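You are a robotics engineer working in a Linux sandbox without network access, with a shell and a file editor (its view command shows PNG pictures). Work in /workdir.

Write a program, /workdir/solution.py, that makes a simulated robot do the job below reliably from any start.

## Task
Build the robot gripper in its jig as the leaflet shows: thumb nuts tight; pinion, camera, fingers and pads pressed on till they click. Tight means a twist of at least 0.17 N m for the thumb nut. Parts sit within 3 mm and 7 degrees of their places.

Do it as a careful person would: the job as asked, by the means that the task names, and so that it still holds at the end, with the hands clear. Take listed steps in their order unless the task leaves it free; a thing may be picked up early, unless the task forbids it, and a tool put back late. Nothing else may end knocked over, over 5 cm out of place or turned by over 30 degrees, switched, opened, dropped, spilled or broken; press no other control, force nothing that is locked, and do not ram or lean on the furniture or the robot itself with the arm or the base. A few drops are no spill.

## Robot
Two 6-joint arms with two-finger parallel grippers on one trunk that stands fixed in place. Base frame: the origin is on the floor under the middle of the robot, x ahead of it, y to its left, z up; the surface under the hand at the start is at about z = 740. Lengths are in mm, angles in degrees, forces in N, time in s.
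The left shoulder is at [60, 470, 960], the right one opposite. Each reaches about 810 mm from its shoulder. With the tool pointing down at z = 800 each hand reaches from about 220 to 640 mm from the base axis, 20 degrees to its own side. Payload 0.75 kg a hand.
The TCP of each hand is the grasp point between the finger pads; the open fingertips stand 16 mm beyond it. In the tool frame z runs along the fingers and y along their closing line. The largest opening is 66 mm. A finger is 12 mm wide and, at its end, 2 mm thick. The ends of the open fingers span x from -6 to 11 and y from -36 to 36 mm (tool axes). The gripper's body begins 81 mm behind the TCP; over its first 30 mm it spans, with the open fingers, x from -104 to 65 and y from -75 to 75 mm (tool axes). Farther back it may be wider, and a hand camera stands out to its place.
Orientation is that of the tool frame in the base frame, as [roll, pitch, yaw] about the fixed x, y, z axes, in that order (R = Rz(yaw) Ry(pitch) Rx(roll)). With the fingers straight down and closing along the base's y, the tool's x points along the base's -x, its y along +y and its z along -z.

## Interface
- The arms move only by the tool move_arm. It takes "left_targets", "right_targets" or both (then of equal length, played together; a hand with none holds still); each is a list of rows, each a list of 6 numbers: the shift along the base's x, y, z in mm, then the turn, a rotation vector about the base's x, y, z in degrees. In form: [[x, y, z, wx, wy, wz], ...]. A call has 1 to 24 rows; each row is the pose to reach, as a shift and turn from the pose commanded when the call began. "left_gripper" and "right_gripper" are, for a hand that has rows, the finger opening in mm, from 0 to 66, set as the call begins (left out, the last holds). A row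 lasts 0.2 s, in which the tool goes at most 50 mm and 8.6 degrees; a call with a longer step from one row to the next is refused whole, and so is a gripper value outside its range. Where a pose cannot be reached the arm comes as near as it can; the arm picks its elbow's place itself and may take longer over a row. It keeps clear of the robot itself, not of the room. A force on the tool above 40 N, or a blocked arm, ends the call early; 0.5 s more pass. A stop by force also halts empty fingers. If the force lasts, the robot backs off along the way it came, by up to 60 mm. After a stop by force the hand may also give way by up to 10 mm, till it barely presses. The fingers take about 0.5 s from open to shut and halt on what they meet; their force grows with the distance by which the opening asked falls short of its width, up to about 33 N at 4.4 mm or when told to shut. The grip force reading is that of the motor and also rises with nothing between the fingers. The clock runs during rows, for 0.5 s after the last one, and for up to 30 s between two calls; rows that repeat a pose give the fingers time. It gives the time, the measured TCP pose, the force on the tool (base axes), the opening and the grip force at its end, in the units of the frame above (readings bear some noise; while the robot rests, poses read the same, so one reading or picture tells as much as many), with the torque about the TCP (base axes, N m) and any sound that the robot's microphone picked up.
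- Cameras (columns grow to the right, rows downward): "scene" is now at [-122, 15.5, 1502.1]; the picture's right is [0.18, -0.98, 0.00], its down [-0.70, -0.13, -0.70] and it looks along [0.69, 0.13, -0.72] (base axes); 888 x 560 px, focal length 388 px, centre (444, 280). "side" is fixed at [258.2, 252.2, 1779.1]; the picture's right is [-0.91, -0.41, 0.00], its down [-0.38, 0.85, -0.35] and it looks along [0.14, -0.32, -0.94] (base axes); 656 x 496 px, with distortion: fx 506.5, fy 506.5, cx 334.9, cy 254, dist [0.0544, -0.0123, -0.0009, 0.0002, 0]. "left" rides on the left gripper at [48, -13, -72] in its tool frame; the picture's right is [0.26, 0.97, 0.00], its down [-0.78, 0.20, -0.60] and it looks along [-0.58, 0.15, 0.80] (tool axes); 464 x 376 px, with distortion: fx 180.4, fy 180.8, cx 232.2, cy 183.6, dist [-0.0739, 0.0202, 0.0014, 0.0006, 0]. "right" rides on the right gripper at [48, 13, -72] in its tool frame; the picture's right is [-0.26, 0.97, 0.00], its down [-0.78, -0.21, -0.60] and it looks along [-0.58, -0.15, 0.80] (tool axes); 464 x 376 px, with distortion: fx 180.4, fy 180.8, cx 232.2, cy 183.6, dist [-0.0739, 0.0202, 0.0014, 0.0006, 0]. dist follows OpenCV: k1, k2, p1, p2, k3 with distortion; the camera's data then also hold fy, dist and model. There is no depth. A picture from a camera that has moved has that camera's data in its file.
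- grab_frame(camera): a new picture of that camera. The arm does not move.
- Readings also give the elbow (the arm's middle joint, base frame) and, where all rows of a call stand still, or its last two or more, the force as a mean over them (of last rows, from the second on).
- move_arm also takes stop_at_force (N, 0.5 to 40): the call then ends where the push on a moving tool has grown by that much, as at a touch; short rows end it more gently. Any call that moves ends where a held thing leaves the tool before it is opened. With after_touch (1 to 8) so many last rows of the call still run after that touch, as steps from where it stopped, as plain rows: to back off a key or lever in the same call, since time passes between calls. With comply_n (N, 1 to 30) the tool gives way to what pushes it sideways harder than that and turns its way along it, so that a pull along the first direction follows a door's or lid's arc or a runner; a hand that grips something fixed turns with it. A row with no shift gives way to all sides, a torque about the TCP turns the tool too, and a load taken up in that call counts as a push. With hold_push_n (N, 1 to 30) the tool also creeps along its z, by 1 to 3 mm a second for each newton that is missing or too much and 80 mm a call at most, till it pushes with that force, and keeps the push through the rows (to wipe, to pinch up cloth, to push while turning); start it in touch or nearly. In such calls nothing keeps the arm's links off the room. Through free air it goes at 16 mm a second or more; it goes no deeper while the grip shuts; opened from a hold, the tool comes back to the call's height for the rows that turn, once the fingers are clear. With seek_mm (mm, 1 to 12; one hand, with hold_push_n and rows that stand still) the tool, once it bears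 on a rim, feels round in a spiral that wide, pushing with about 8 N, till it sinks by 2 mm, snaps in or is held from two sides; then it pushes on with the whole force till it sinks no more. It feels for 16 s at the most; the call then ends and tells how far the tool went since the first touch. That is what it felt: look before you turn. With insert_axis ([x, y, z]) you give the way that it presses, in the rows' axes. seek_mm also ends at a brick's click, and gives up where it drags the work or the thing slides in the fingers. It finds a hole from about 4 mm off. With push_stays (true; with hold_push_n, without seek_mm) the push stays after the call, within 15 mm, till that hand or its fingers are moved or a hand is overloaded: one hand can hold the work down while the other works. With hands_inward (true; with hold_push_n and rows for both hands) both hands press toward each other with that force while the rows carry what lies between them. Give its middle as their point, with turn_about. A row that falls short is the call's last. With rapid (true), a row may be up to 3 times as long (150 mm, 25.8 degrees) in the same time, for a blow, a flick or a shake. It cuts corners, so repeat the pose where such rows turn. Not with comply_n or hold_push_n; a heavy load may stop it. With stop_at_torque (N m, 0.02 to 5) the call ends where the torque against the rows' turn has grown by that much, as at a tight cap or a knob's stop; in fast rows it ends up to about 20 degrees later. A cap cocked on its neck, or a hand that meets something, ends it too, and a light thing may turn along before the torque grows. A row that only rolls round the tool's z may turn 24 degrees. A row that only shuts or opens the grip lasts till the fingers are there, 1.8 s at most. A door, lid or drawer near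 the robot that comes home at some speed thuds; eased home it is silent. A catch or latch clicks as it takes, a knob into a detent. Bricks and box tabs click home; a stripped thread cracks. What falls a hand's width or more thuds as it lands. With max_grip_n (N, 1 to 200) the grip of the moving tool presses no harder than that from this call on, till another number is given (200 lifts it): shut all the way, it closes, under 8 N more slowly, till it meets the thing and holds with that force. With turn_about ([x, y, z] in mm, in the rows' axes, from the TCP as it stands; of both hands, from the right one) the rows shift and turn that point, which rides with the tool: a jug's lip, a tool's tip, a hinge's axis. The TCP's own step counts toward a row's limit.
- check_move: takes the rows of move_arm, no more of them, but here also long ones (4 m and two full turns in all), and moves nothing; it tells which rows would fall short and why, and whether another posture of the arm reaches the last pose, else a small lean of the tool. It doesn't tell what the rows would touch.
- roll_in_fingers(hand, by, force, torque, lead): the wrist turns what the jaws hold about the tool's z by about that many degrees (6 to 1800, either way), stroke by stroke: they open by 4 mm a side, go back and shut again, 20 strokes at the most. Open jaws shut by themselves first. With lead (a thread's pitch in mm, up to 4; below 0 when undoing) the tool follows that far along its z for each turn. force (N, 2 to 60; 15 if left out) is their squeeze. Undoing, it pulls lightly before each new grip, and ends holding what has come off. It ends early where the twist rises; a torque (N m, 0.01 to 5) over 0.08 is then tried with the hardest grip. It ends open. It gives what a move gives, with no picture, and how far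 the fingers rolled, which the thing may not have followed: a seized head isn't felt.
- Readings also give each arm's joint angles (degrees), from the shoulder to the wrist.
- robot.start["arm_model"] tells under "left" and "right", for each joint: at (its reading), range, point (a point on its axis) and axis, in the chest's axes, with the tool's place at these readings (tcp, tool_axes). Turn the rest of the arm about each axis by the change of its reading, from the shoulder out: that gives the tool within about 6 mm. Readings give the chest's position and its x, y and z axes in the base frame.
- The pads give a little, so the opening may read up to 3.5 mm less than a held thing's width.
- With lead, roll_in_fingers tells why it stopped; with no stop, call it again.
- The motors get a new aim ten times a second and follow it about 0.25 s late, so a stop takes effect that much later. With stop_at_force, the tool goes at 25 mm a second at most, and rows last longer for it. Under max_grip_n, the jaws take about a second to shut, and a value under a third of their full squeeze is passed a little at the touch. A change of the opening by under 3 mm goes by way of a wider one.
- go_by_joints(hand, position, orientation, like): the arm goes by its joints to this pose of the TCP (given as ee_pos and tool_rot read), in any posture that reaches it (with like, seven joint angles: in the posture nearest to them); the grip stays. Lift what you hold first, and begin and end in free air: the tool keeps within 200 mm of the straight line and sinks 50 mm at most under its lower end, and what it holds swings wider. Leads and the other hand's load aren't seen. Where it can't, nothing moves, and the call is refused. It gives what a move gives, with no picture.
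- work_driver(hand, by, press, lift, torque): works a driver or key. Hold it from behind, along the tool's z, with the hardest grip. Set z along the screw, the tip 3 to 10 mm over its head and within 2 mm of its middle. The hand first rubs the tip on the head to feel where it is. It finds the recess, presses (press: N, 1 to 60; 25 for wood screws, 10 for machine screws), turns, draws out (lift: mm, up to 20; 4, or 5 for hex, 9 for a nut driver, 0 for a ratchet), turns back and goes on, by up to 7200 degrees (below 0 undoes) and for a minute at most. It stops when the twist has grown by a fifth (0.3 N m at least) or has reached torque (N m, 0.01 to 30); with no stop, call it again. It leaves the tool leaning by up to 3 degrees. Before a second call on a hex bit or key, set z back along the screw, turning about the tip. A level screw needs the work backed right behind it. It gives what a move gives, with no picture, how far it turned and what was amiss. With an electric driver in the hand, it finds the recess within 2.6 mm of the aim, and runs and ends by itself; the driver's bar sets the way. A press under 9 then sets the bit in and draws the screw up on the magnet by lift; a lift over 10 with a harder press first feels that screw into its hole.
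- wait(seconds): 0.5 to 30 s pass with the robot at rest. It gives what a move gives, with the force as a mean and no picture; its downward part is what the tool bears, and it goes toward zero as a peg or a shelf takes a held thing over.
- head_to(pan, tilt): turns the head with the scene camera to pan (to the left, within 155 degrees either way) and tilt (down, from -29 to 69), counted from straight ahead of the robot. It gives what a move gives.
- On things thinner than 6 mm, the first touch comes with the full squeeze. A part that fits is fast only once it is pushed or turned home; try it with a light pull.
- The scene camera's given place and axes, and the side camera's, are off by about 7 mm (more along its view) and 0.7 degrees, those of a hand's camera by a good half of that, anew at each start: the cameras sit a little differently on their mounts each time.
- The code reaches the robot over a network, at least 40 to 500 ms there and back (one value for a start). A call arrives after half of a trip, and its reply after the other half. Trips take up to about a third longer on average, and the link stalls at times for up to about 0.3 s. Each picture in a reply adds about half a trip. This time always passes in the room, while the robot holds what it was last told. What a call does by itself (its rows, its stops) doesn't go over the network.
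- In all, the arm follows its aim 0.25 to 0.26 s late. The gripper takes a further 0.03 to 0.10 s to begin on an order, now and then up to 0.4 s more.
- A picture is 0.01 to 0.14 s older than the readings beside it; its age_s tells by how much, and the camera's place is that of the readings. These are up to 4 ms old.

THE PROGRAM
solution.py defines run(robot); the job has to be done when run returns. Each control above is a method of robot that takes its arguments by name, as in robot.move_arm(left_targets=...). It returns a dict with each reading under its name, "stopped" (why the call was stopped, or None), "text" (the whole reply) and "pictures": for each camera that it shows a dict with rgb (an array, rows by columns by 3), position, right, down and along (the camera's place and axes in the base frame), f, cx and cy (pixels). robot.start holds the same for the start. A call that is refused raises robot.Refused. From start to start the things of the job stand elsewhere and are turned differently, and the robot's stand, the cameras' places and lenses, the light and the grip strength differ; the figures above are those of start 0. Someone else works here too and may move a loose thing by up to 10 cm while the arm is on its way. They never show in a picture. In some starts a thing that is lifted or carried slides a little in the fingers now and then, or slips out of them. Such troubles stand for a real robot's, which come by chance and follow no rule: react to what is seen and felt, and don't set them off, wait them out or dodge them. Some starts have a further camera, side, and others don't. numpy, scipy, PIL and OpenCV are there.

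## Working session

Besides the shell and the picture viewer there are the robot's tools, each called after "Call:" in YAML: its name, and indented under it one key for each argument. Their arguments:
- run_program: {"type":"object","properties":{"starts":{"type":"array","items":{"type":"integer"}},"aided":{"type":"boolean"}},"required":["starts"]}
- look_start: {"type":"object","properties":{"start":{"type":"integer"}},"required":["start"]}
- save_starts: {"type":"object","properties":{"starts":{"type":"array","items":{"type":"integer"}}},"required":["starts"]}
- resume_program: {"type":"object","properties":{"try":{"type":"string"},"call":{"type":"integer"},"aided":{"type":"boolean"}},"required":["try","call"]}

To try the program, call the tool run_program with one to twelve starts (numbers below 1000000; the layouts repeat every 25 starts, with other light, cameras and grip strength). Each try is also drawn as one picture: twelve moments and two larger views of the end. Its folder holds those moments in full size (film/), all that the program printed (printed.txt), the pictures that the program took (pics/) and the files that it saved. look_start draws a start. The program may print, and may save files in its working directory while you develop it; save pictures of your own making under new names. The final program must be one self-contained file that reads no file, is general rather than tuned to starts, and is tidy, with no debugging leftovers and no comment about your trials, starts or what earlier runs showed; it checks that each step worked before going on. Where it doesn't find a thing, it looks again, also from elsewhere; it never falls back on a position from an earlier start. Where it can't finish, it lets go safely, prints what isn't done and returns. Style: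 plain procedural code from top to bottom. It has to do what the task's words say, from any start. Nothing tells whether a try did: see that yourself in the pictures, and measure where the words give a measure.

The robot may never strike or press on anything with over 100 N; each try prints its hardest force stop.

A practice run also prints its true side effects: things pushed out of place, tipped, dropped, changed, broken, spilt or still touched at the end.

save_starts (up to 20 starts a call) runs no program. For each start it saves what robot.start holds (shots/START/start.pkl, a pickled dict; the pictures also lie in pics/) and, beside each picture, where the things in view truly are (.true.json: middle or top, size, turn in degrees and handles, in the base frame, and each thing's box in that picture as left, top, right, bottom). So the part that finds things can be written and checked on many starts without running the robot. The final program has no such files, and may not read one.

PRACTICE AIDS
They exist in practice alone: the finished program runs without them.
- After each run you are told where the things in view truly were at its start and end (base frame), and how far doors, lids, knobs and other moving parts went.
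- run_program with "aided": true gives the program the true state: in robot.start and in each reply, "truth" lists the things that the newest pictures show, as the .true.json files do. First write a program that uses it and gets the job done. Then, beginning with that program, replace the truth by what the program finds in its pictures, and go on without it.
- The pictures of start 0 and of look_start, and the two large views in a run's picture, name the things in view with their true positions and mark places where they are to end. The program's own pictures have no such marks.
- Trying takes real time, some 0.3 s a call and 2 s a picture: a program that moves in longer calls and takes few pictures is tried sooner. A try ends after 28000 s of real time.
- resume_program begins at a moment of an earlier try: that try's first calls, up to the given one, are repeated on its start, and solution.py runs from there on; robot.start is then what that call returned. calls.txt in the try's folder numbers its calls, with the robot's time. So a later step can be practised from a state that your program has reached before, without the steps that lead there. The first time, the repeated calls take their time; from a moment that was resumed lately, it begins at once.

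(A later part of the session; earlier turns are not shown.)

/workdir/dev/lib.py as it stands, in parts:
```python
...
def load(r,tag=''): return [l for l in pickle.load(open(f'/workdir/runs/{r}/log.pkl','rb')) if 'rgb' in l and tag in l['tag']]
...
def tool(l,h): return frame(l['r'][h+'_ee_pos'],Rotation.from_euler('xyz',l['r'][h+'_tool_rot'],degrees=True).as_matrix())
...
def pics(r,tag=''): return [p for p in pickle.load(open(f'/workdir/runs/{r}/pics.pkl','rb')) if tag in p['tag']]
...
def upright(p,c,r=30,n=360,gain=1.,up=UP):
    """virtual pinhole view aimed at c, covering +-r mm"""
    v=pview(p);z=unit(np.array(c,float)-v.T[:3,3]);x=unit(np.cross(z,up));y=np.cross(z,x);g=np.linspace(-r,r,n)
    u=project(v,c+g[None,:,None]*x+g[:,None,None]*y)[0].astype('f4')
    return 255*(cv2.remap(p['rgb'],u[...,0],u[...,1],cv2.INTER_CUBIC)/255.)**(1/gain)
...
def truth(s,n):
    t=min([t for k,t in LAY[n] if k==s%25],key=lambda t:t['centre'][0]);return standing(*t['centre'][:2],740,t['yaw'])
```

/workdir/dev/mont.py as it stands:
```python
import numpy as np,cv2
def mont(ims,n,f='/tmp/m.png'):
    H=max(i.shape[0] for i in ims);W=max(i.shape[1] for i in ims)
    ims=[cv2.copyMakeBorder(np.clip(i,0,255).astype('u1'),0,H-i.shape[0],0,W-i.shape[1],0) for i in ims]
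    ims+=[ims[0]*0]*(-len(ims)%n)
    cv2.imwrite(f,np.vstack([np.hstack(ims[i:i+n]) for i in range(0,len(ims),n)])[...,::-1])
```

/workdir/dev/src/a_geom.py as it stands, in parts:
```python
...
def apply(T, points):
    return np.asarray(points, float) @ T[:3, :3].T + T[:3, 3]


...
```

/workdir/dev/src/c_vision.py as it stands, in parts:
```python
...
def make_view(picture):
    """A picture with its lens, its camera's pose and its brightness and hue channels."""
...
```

View /tmp/m.png

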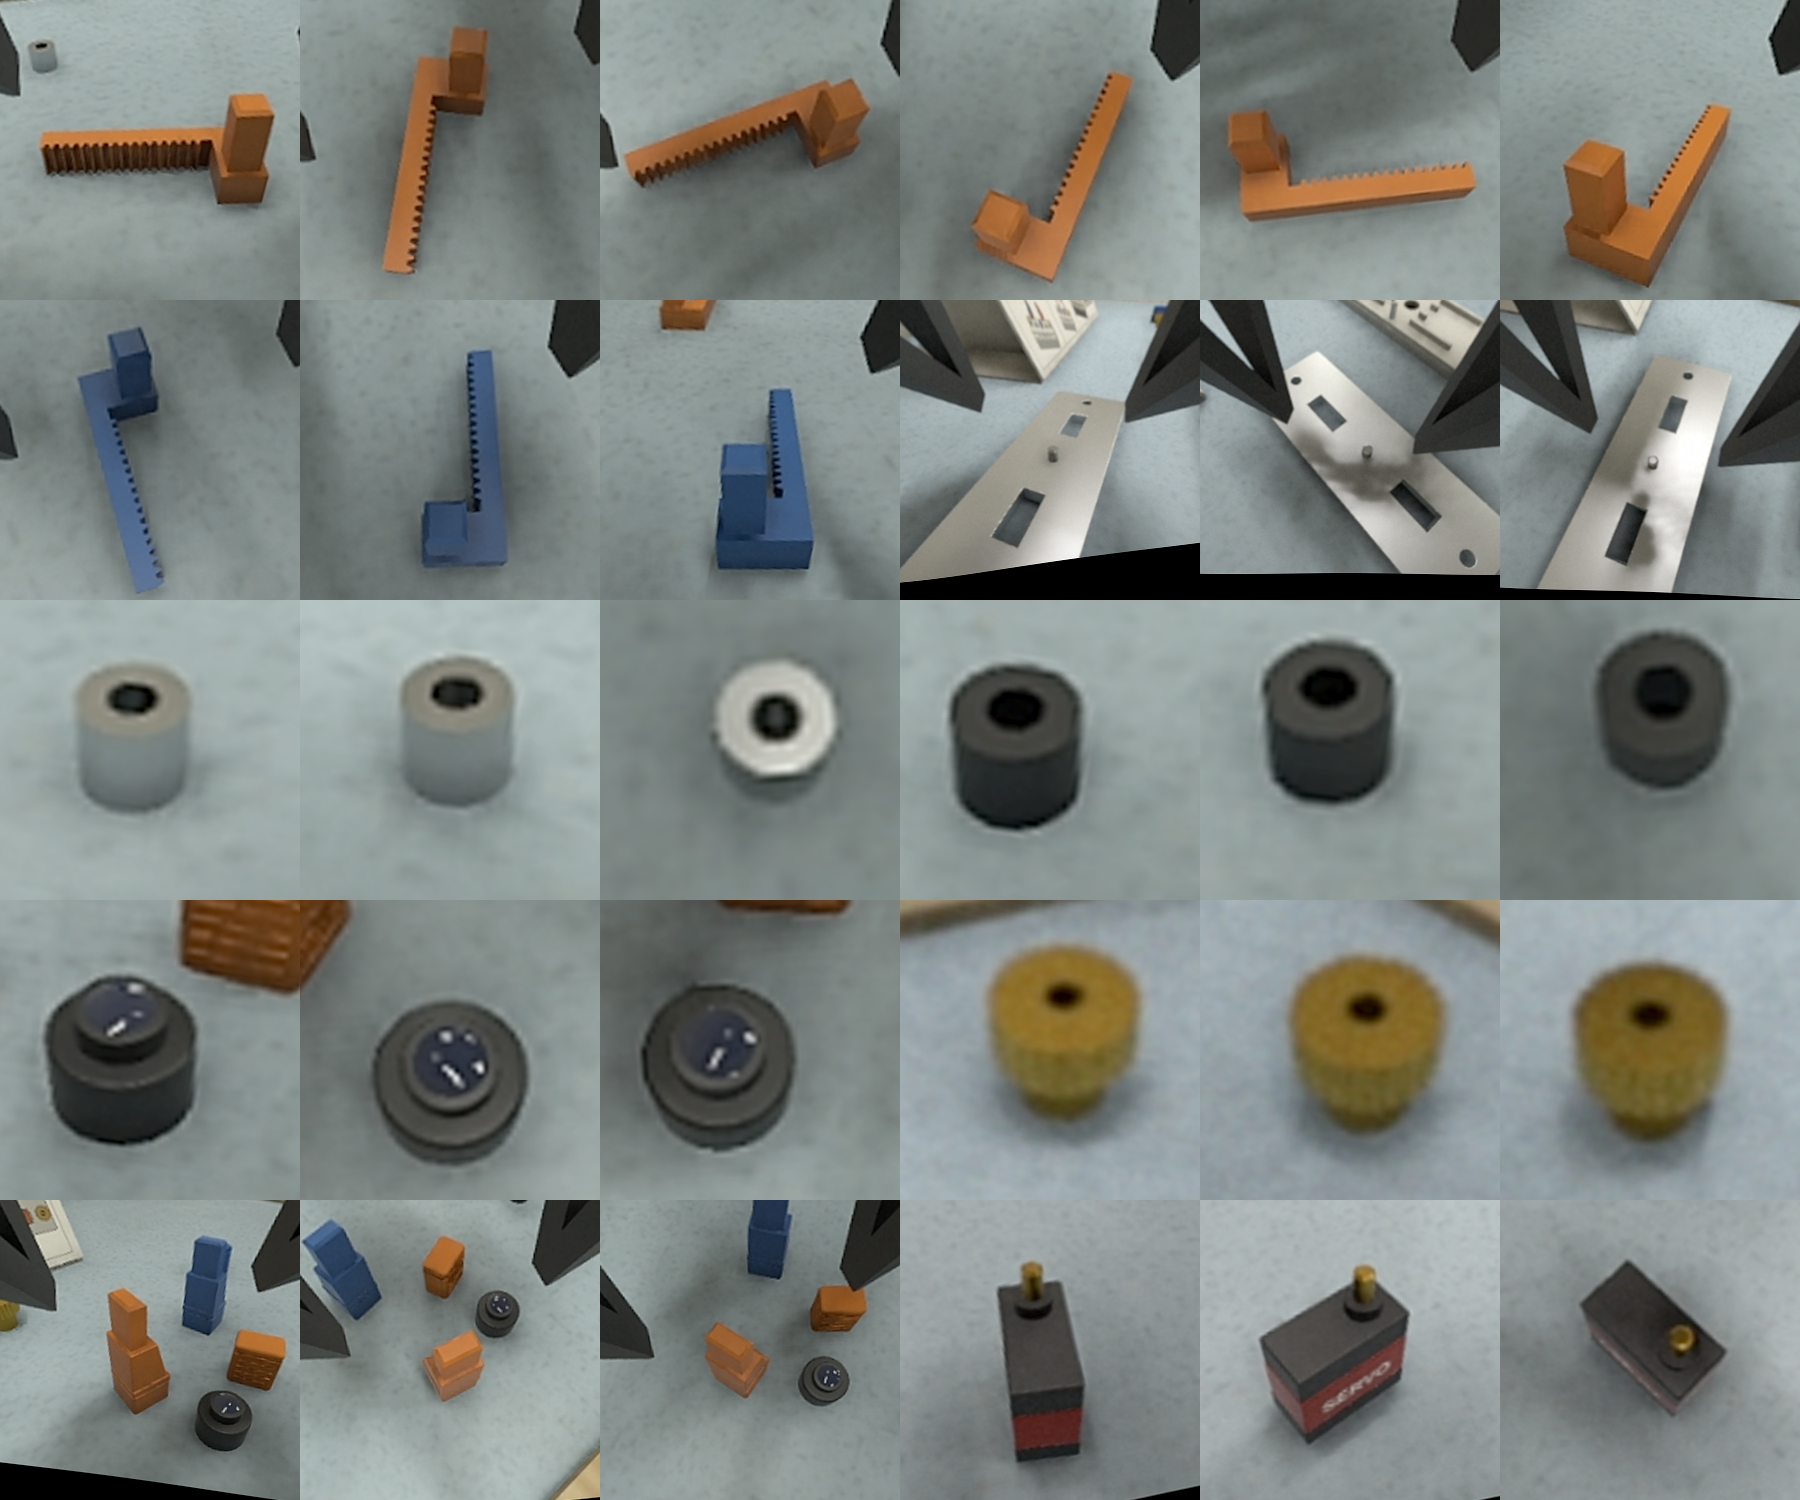

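```bash
cd /workdir/dev && grep -h 'left_joint' ../runs/014*/log.txt; python3 -c "
import pickle;r=pickle.load(open('/workdir/shots/12/start.pkl','rb'))['arm_model'];print([[j['range'] for j in r[h]['joints']] for h in r])"; cat > /tmp/t.py <<'E'
import sys;sys.path.insert(0,'/workdir/dev')
from lib import *
for m in pickle.load(open(f'/workdir/runs/014_start12/moves.pkl','rb')):
    if abs(m['t']-237.8)<6 or abs(m['t']-553.8)<6:print(m['a0'],m['aim'],m['args'])
ims=[]
for s,ix in((1,(0,2,3,4)),(7,(0,2,3,5,6,7)),(12,(0,4))):
    n='orange finger';P=pics(f'014_start{s}',n);ims+=[upright(P[i%len(P)],truth(s,n)[:3,3]+UP*30,38,300,1.) for i in ix]
P=pics(f'014_start1','palm')+pics(f'014_start1','spacer')[3::3]
ims+=[upright(p,np.array([563,-310,752.]),24,300,1.3) for p in P[-6:]]
for r in('008_start1','009_start7'):
  for l in load(r,'show')[:12:2]+load(r,'show')[-1:]:
    v=make_view(l);p=dict(rgb=l['rgb'],T=v.T,f=v.f,c=v.c,dist=v.dist);t=tool(l,'right');ims.append(upright(p,apply(t,[0,0,20]),42,300,1.4,-t[:3,2]))
mont(ims[:30],6)
E
python3 /tmp/t.py
```

```text
left_joint angles: [21.8, 30.3, 0.0, 88.1, -32.8, 36.1, -175.4]
left_joint angles: [36.3, -2.8, 0.0, 120.8, 31.1, 32.0, 174.5]
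[-26.41  50.13  68.55  40.94  56.92 -92.61] [-21.55  38.06  90.44  42.05  27.3  165.25] ((None, 3, 1.0), {})
[-21.55  38.06  90.44  42.05  27.3  165.25] [-21.79  30.29  88.09  32.77  36.11 175.35] ((None, 3, 1.0), {})
[-56.28  12.83 129.    66.04  22.04 135.73] [ -34.5    13.34  128.87  -66.75   21.28 -133.35] ((None, 3, 1.0), {})
[ -34.5    13.34  128.87  -66.75   21.28 -133.35] [ -36.26   -2.82  120.85  -31.09   32.01 -174.52] ((None, 0, 1.0), {})Traceback (most recent call last):
  File "<string>", line 2, in <module>
    import pickle;r=pickle.load(open('/workdir/shots/12/start.pkl','rb'))['arm_model'];print([[j['range'] for j in r[h]['joints']] for h in r])
                                                                                                                   ~~~~^^^^^^^^^^
KeyError: 'joints'
```

View /tmp/m.png

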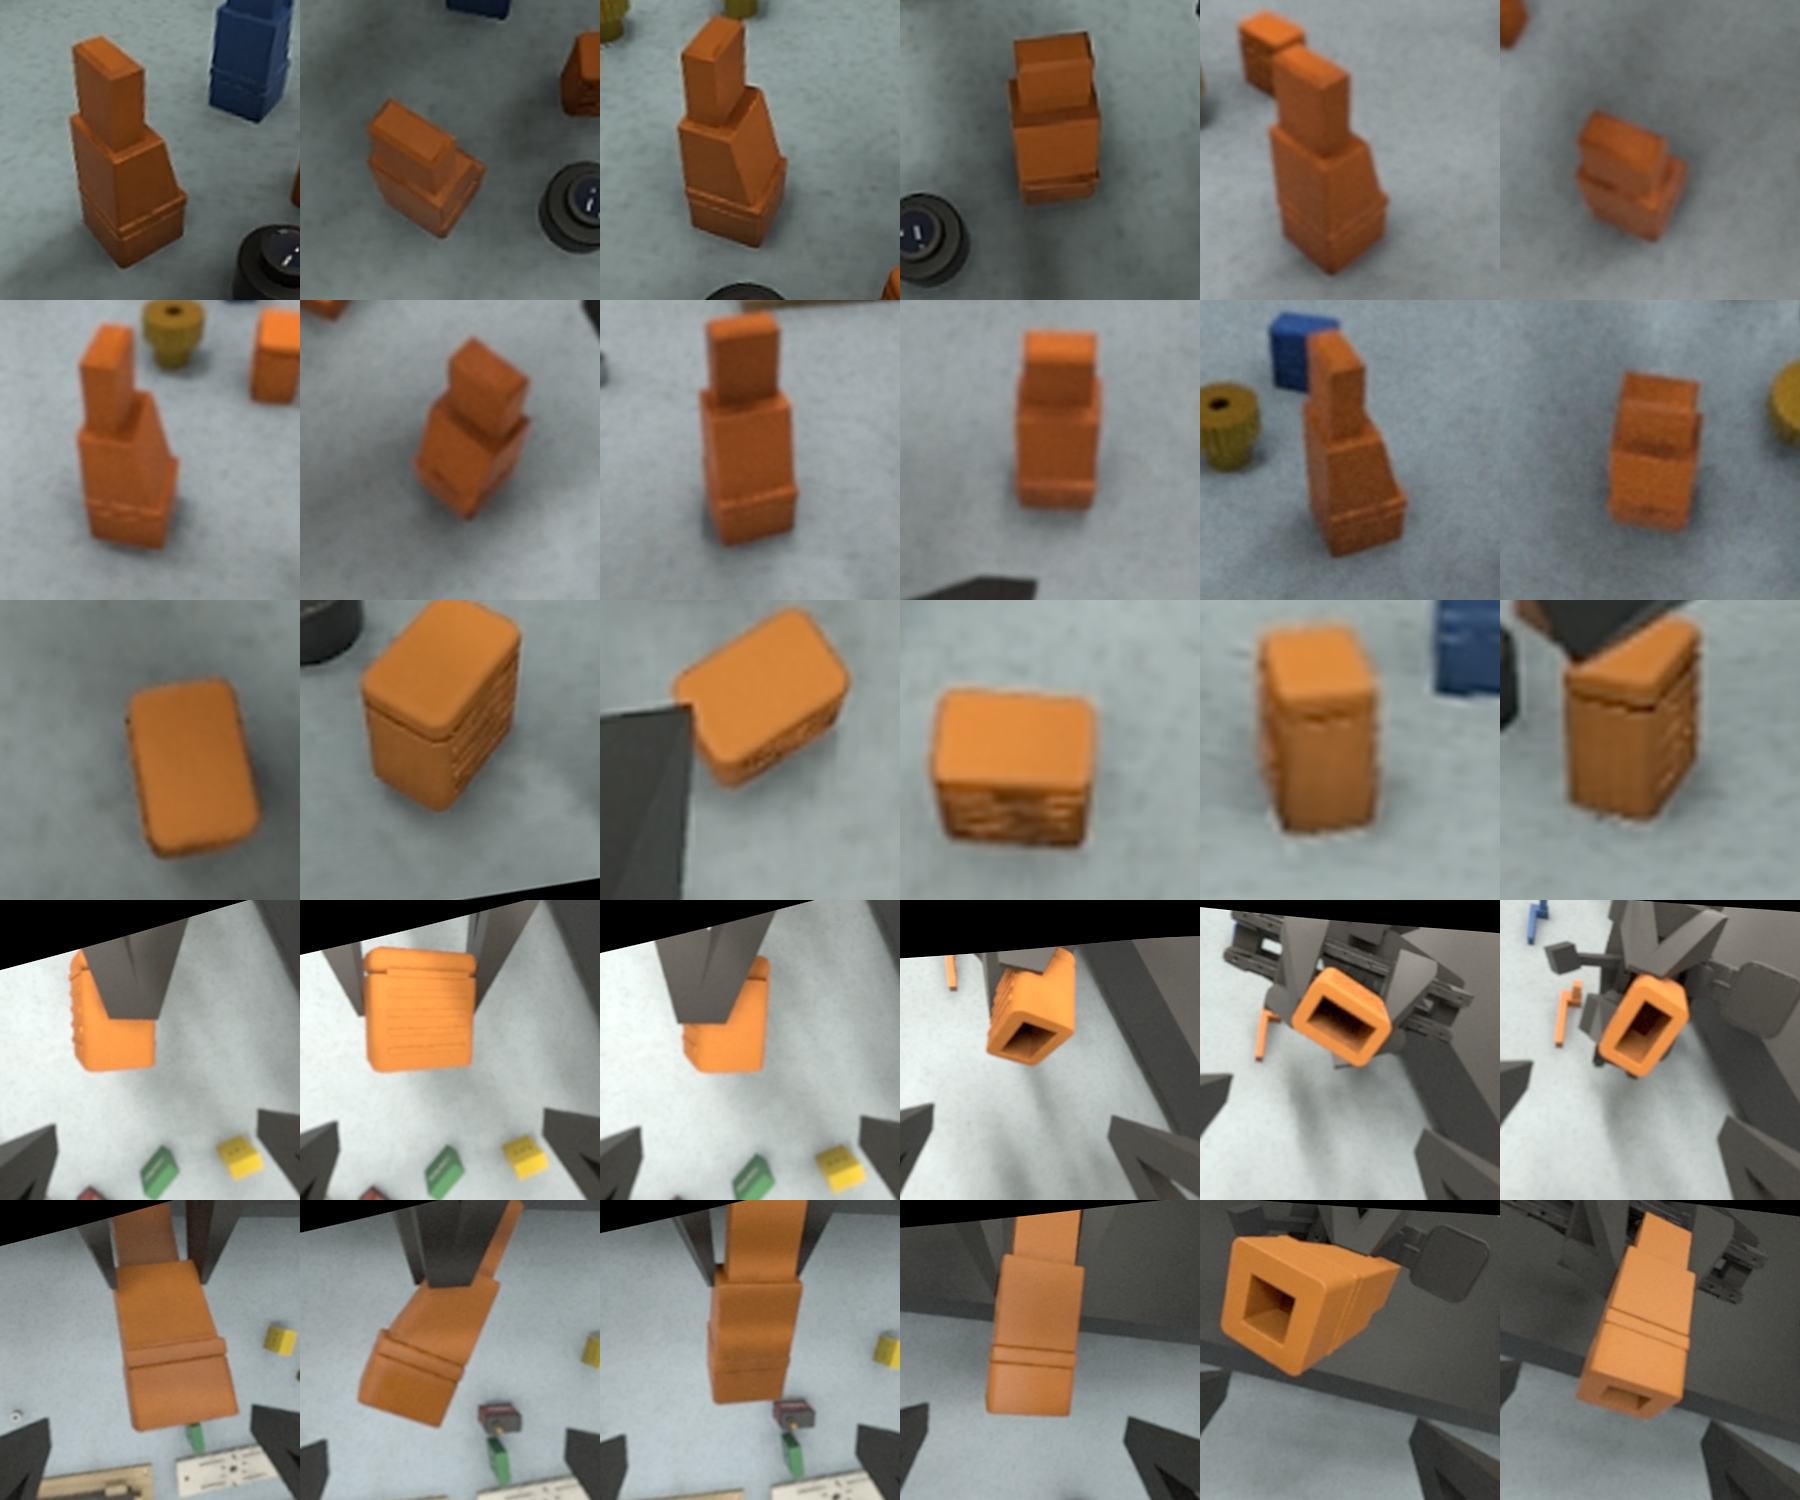

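```bash
cd /workdir && ls && ls dev dev/src && cat dev/src/a_geom.py dev/src/b_shapes.py
```

```text
dev
pics
runs
shots
solution.py
start0
dev:
__pycache__
base0.py
base1.py
cam.py
fit_arm.py
fit_finger.py
fit_jig.py
fitm.py
harness.py
jigposes.pkl
kin0.py
layouts.pkl
leaflet.png
lib.py
mont.py
mounts.pkl
src

dev/src:
a_geom.py
b_shapes.py
c_vision.py
d_world.py
e_arms.py
f_look.py
"""Builds the robot gripper in its jig, step by step as the leaflet shows."""
import functools
import itertools
from types import SimpleNamespace

import cv2
import numpy as np
from scipy.linalg import block_diag
from scipy.spatial import ConvexHull
from scipy.spatial.transform import Rotation


class Record(SimpleNamespace):
    """Named fields; two records are equal only if they are the same one."""
    __eq__, __ne__, __hash__ = object.__eq__, object.__ne__, object.__hash__


class Trouble(Exception):
    """A step did not work."""


# ---------------------------------------------------------------- poses

UP = np.array([0.0, 0.0, 1.0])
DEG = np.pi / 180


def unit(v):
    return v / (np.linalg.norm(v, axis=-1, keepdims=True) + 1e-12)


def dot(a, b):
    return np.einsum("...i,...i->...", a, b)


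def turn(x, y, z):
    """Rotation matrix of a rotation vector in degrees."""
    return cv2.Rodrigues(np.array([x, y, z], float) * DEG)[0]


def turn_vector(R):
    return Rotation.from_matrix(R).as_rotvec(degrees=True)


def frame(position=(0, 0, 0), R=np.eye(3)):
    T = np.eye(4)
    T[:3, :3], T[:3, 3] = R, position
    return T


def standing(x, y, z, yaw=0.0):
    return frame((x, y, z), turn(0, 0, yaw))


def inverse(T):
    return frame(-T[:3, :3].T @ T[:3, 3], T[:3, :3].T)


def apply(T, points):
    return np.asarray(points, float) @ T[:3, :3].T + T[:3, 3]


def raised(T, height):
    return frame(T[:3, 3] + height * UP, T[:3, :3])


def nudged(T, step):
    """T after a shift and a turn about its own origin, both in base axes."""
    return frame(T[:3, 3] + step[:3], turn(*step[3:]) @ T[:3, :3])


def offset(A, B):
    """The step that takes pose A to pose B."""
    return np.r_[B[:3, 3] - A[:3, 3], turn_vector(B[:3, :3] @ A[:3, :3].T)]


def yaw_of(T):
    return np.arctan2(T[1, 0] - T[0, 1], T[0, 0] + T[1, 1]) / DEG


def tilt_of(T):
    return np.arccos(np.clip(T[2, 2], -1, 1)) / DEG


def wrap(angle, period=360.0):
    return (angle + period / 2) % period - period / 2


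# ---------------------------------------------------------------- shapes made of convex solids

def rect(x0, x1, y0, y1, z):
    return np.array([[x0, y0, z], [x1, y0, z], [x1, y1, z], [x0, y1, z]], float)


def ring(radius, z, x=0.0, y=0.0, sides=16):
    a = (np.arange(sides) + 0.5) * 2 * np.pi / sides
    radius = radius * 2 / (1 + np.cos(np.pi / sides))
    return np.c_[x + radius * np.cos(a), y + radius * np.sin(a), np.full(sides, float(z))]


def box(stuff, x0, x1, y0, y1, z0, z1, fillet=0.0):
    return stuff, np.vstack([rect(x0, x1, y0, y1, z0), rect(x0, x1, y0, y1, z1)]), fillet


def lathe(stuff, profile, x=0.0, y=0.0):
    sides = 20 if max(r for r, _ in profile) > 5 else 12
    return stuff, np.vstack([ring(r, z, x, y, sides) for r, z in profile]), 0.0


def faces_and_edges(points):
    hull = ConvexHull(points)
    planes, face = [], []
    for equation in hull.equations:
        same = [k for k, plane in enumerate(planes) if plane[:3] @ equation[:3] > 0.99999]
        face.append(same[0] if same else len(planes))
        if not same:
            planes.append(equation)
    edges = [(*sorted(set(hull.simplices[i]) & set(hull.simplices[j])), planes[face[i]][:3], planes[face[j]][:3])
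             for i, around in enumerate(hull.neighbors) for j in around if face[i] < face[j]]
    return np.array(planes), edges


def gaps(shape, points):
    """Distance of points from each solid of a shape, below zero inside."""
    return np.maximum.reduceat(points @ shape.planes[:, :3].T + shape.planes[:, 3], shape.first, axis=1)


def make_shape(solids, rims=(), spacing=2.0):
    """Planes and edge samples of convex solids; rims are outlines of holes in faces that look up."""
    planes, edges, corners = [], [], []
    for number, (_, points, fillet) in enumerate(solids):
        own_planes, own_edges = faces_and_edges(points)
        planes.append(own_planes)
        edges += [(len(corners) + a, len(corners) + b, n, m, fillet, number) for a, b, n, m in own_edges]
        corners += list(points)
    for rim in rims:
        edges += [(len(corners) + k, len(corners) + (k + 1) % len(rim), UP, UP, 0.0, -1) for k in range(len(rim))]
        corners += list(rim)
    corners, samples = np.array(corners), []
    for edge in edges:
        length = np.linalg.norm(corners[edge[0]] - corners[edge[1]])
        count = max(1, round(length / (spacing if length > 45 else min(spacing, 2.5))))
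        samples += [(*edge, (k + 0.5) / count, length / count) for k in range(count)]
    a, b, n, m, fillet, owner, share, length = map(np.array, zip(*samples))
    middle = (corners.min(0) + corners.max(0)) / 2
    shape = Record(solids=solids, planes=np.vstack(planes), first=np.cumsum([0] + [len(p) for p in planes[:-1]]),
                   corners=corners, middle=middle, radius=np.linalg.norm(corners - middle, axis=1).max())
    at = corners[a] + share[:, None] * (corners[b] - corners[a])
    along = unit(corners[b] - corners[a])

    # An edge along which two solids of one stuff lie flush does not show.
    a_round = (np.arange(8) + 0.5) * np.pi / 4
    probes = at[:, None] + 0.15 * (np.cos(a_round)[:, None] * n[:, None]
                                   + np.sin(a_round)[:, None] * np.cross(along, n)[:, None])
    inside = (gaps(shape, probes.reshape(-1, 3)) < 0).reshape(len(at), 8, -1)
    stuffs = np.array([solid[0] for solid in solids])
    alike = (inside & (stuffs[owner][:, None] == stuffs)[:, None]).any(2).sum(1)
    shared = inside.any(1).sum(1) > 1
    keep = (owner < 0) | ~((shared & (alike == 4)) | inside.any(2).all(1))
    smooth = (owner >= 0) & (dot(n, m) > 0.85)
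    fields = dict(at=at, along=along, n=n, m=m, fillet=fillet * ~shared, smooth=smooth, length=length,
                  owner=owner, a=a, b=b, share=share)
    shape.edges = Record(**{key: value[keep] for key, value in fields.items()})
    return shape


def cast(shape, T, eye, targets, grow=0.0):
    """Where rays from eye through targets enter a shape, as a share of the way there, and which solid."""
    origin = (eye - T[:3, 3]) @ T[:3, :3]
    rays = (targets - eye) @ T[:3, :3]
    share, which = np.full(len(rays), np.inf), np.zeros(len(rays), int)
    towards = shape.middle - origin
    near = towards @ towards - np.maximum(unit(rays) @ towards, 0) ** 2 < (shape.radius + abs(grow)) ** 2
    if near.any():
        normals = shape.planes[:, :3]
        height = (normals @ origin + shape.planes[:, 3] - grow).astype(np.float32)[:, None]
        slope = (normals @ rays[near].T + 1e-9).astype(np.float32)
        t = -height / slope
        enter = np.maximum.reduceat(np.where(slope < 0, t, -np.inf), shape.first)
        leave = np.minimum.reduceat(np.where(slope > 0, t, np.inf), shape.first)
        enter[(enter > leave) | (enter < 0)] = np.inf
        share[near], which[near] = enter.min(0), enter.argmin(0)
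    return share, which


# ---------------------------------------------------------------- the robot's hand, the jig and the parts

def finger_solids(opening):
    blade = [(x, y, 15.8) for x in (8.25, -1.6) for y in (0.1, 2.0)]
    blade += [(-27.5, 7.3, -57), (20.6, 6.1, -45), (-27.5, 28.5, -57), (20.6, 28.5, -45)]
    knuckle = [(17.5 + 9.9 * np.sin(a), y, -50 + 9.9 * np.cos(a)) for a in np.arange(-10, 170, 15) * DEG for y in (6.3, 26.6)]
    root = [(x, y, z) for x in (-18.7, 20.7) for y in (7.7, 24.5) for z in (-57, -85)]
    return [("robot", (np.array(points) + [0, opening / 2, 0]) * [1, side, 1], 0.0)
            for side in (-1, 1) for points in (blade, knuckle, root)]


def palm_solids(side):
    block = apply(frame((-81, 0, -104), turn(0, 25, 0)), box("", -21, 21, -22, 22, -24, 0)[1])
    camera = apply(frame((55, 15 * side, -82), turn(0, 0, 15 * side) @ turn(0, -37, 0)), box("", -9, 9, -9, 9, -9, 9)[1])
    return [box("robot", -23, 24, -70, 70, -100, -81), box("robot", -62, 45, -30, 30, -135, -100),
            box("robot", -26, 26, -32, 32, -225, -135), ("robot", block, 0.0), ("robot", camera, 0.0)]


def jig_model():
    solids = [box("wood", -115, 115, -55.2, 55.2, 0, 7)]
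    solids += [box("wood", 85.6 * s, 97.5 * s, -20, 20, 7, 22.8) for s in (-1, 1)]
    solids += [box("wood", 48.2 * s, 76 * s, 29.5 * t, 41.5 * t, 7, 22.8) for s in (-1, 1) for t in (-1, 1)]
    return solids, []


def housing_model():
    solids = [box("grey", -84.8, 84.8, -28.9, 28.9, 0, 36)]
    solids += [lathe("steel", [(2.9, 36), (2.9, 79), (2.3, 79.6)], x) for x in (-72, 72)]
    return solids, [rect(26.35, 41.65, -19.5, 19.5, 36), rect(-30.65, 10.65, -10.45, 10.45, 36),
                    rect(-59.55, -40.45, -16.5, 16.5, 36)]


MODELS = {"jig": jig_model, "housing": housing_model,
          "left palm": lambda: (palm_solids(-1), []), "right palm": lambda: (palm_solids(1), [])}


@functools.cache
def shape_of(kind):
    return make_shape(*MODELS[kind]())


@functools.cache
def fingers_shape(opening):
    return make_shape(finger_solids(opening))
```

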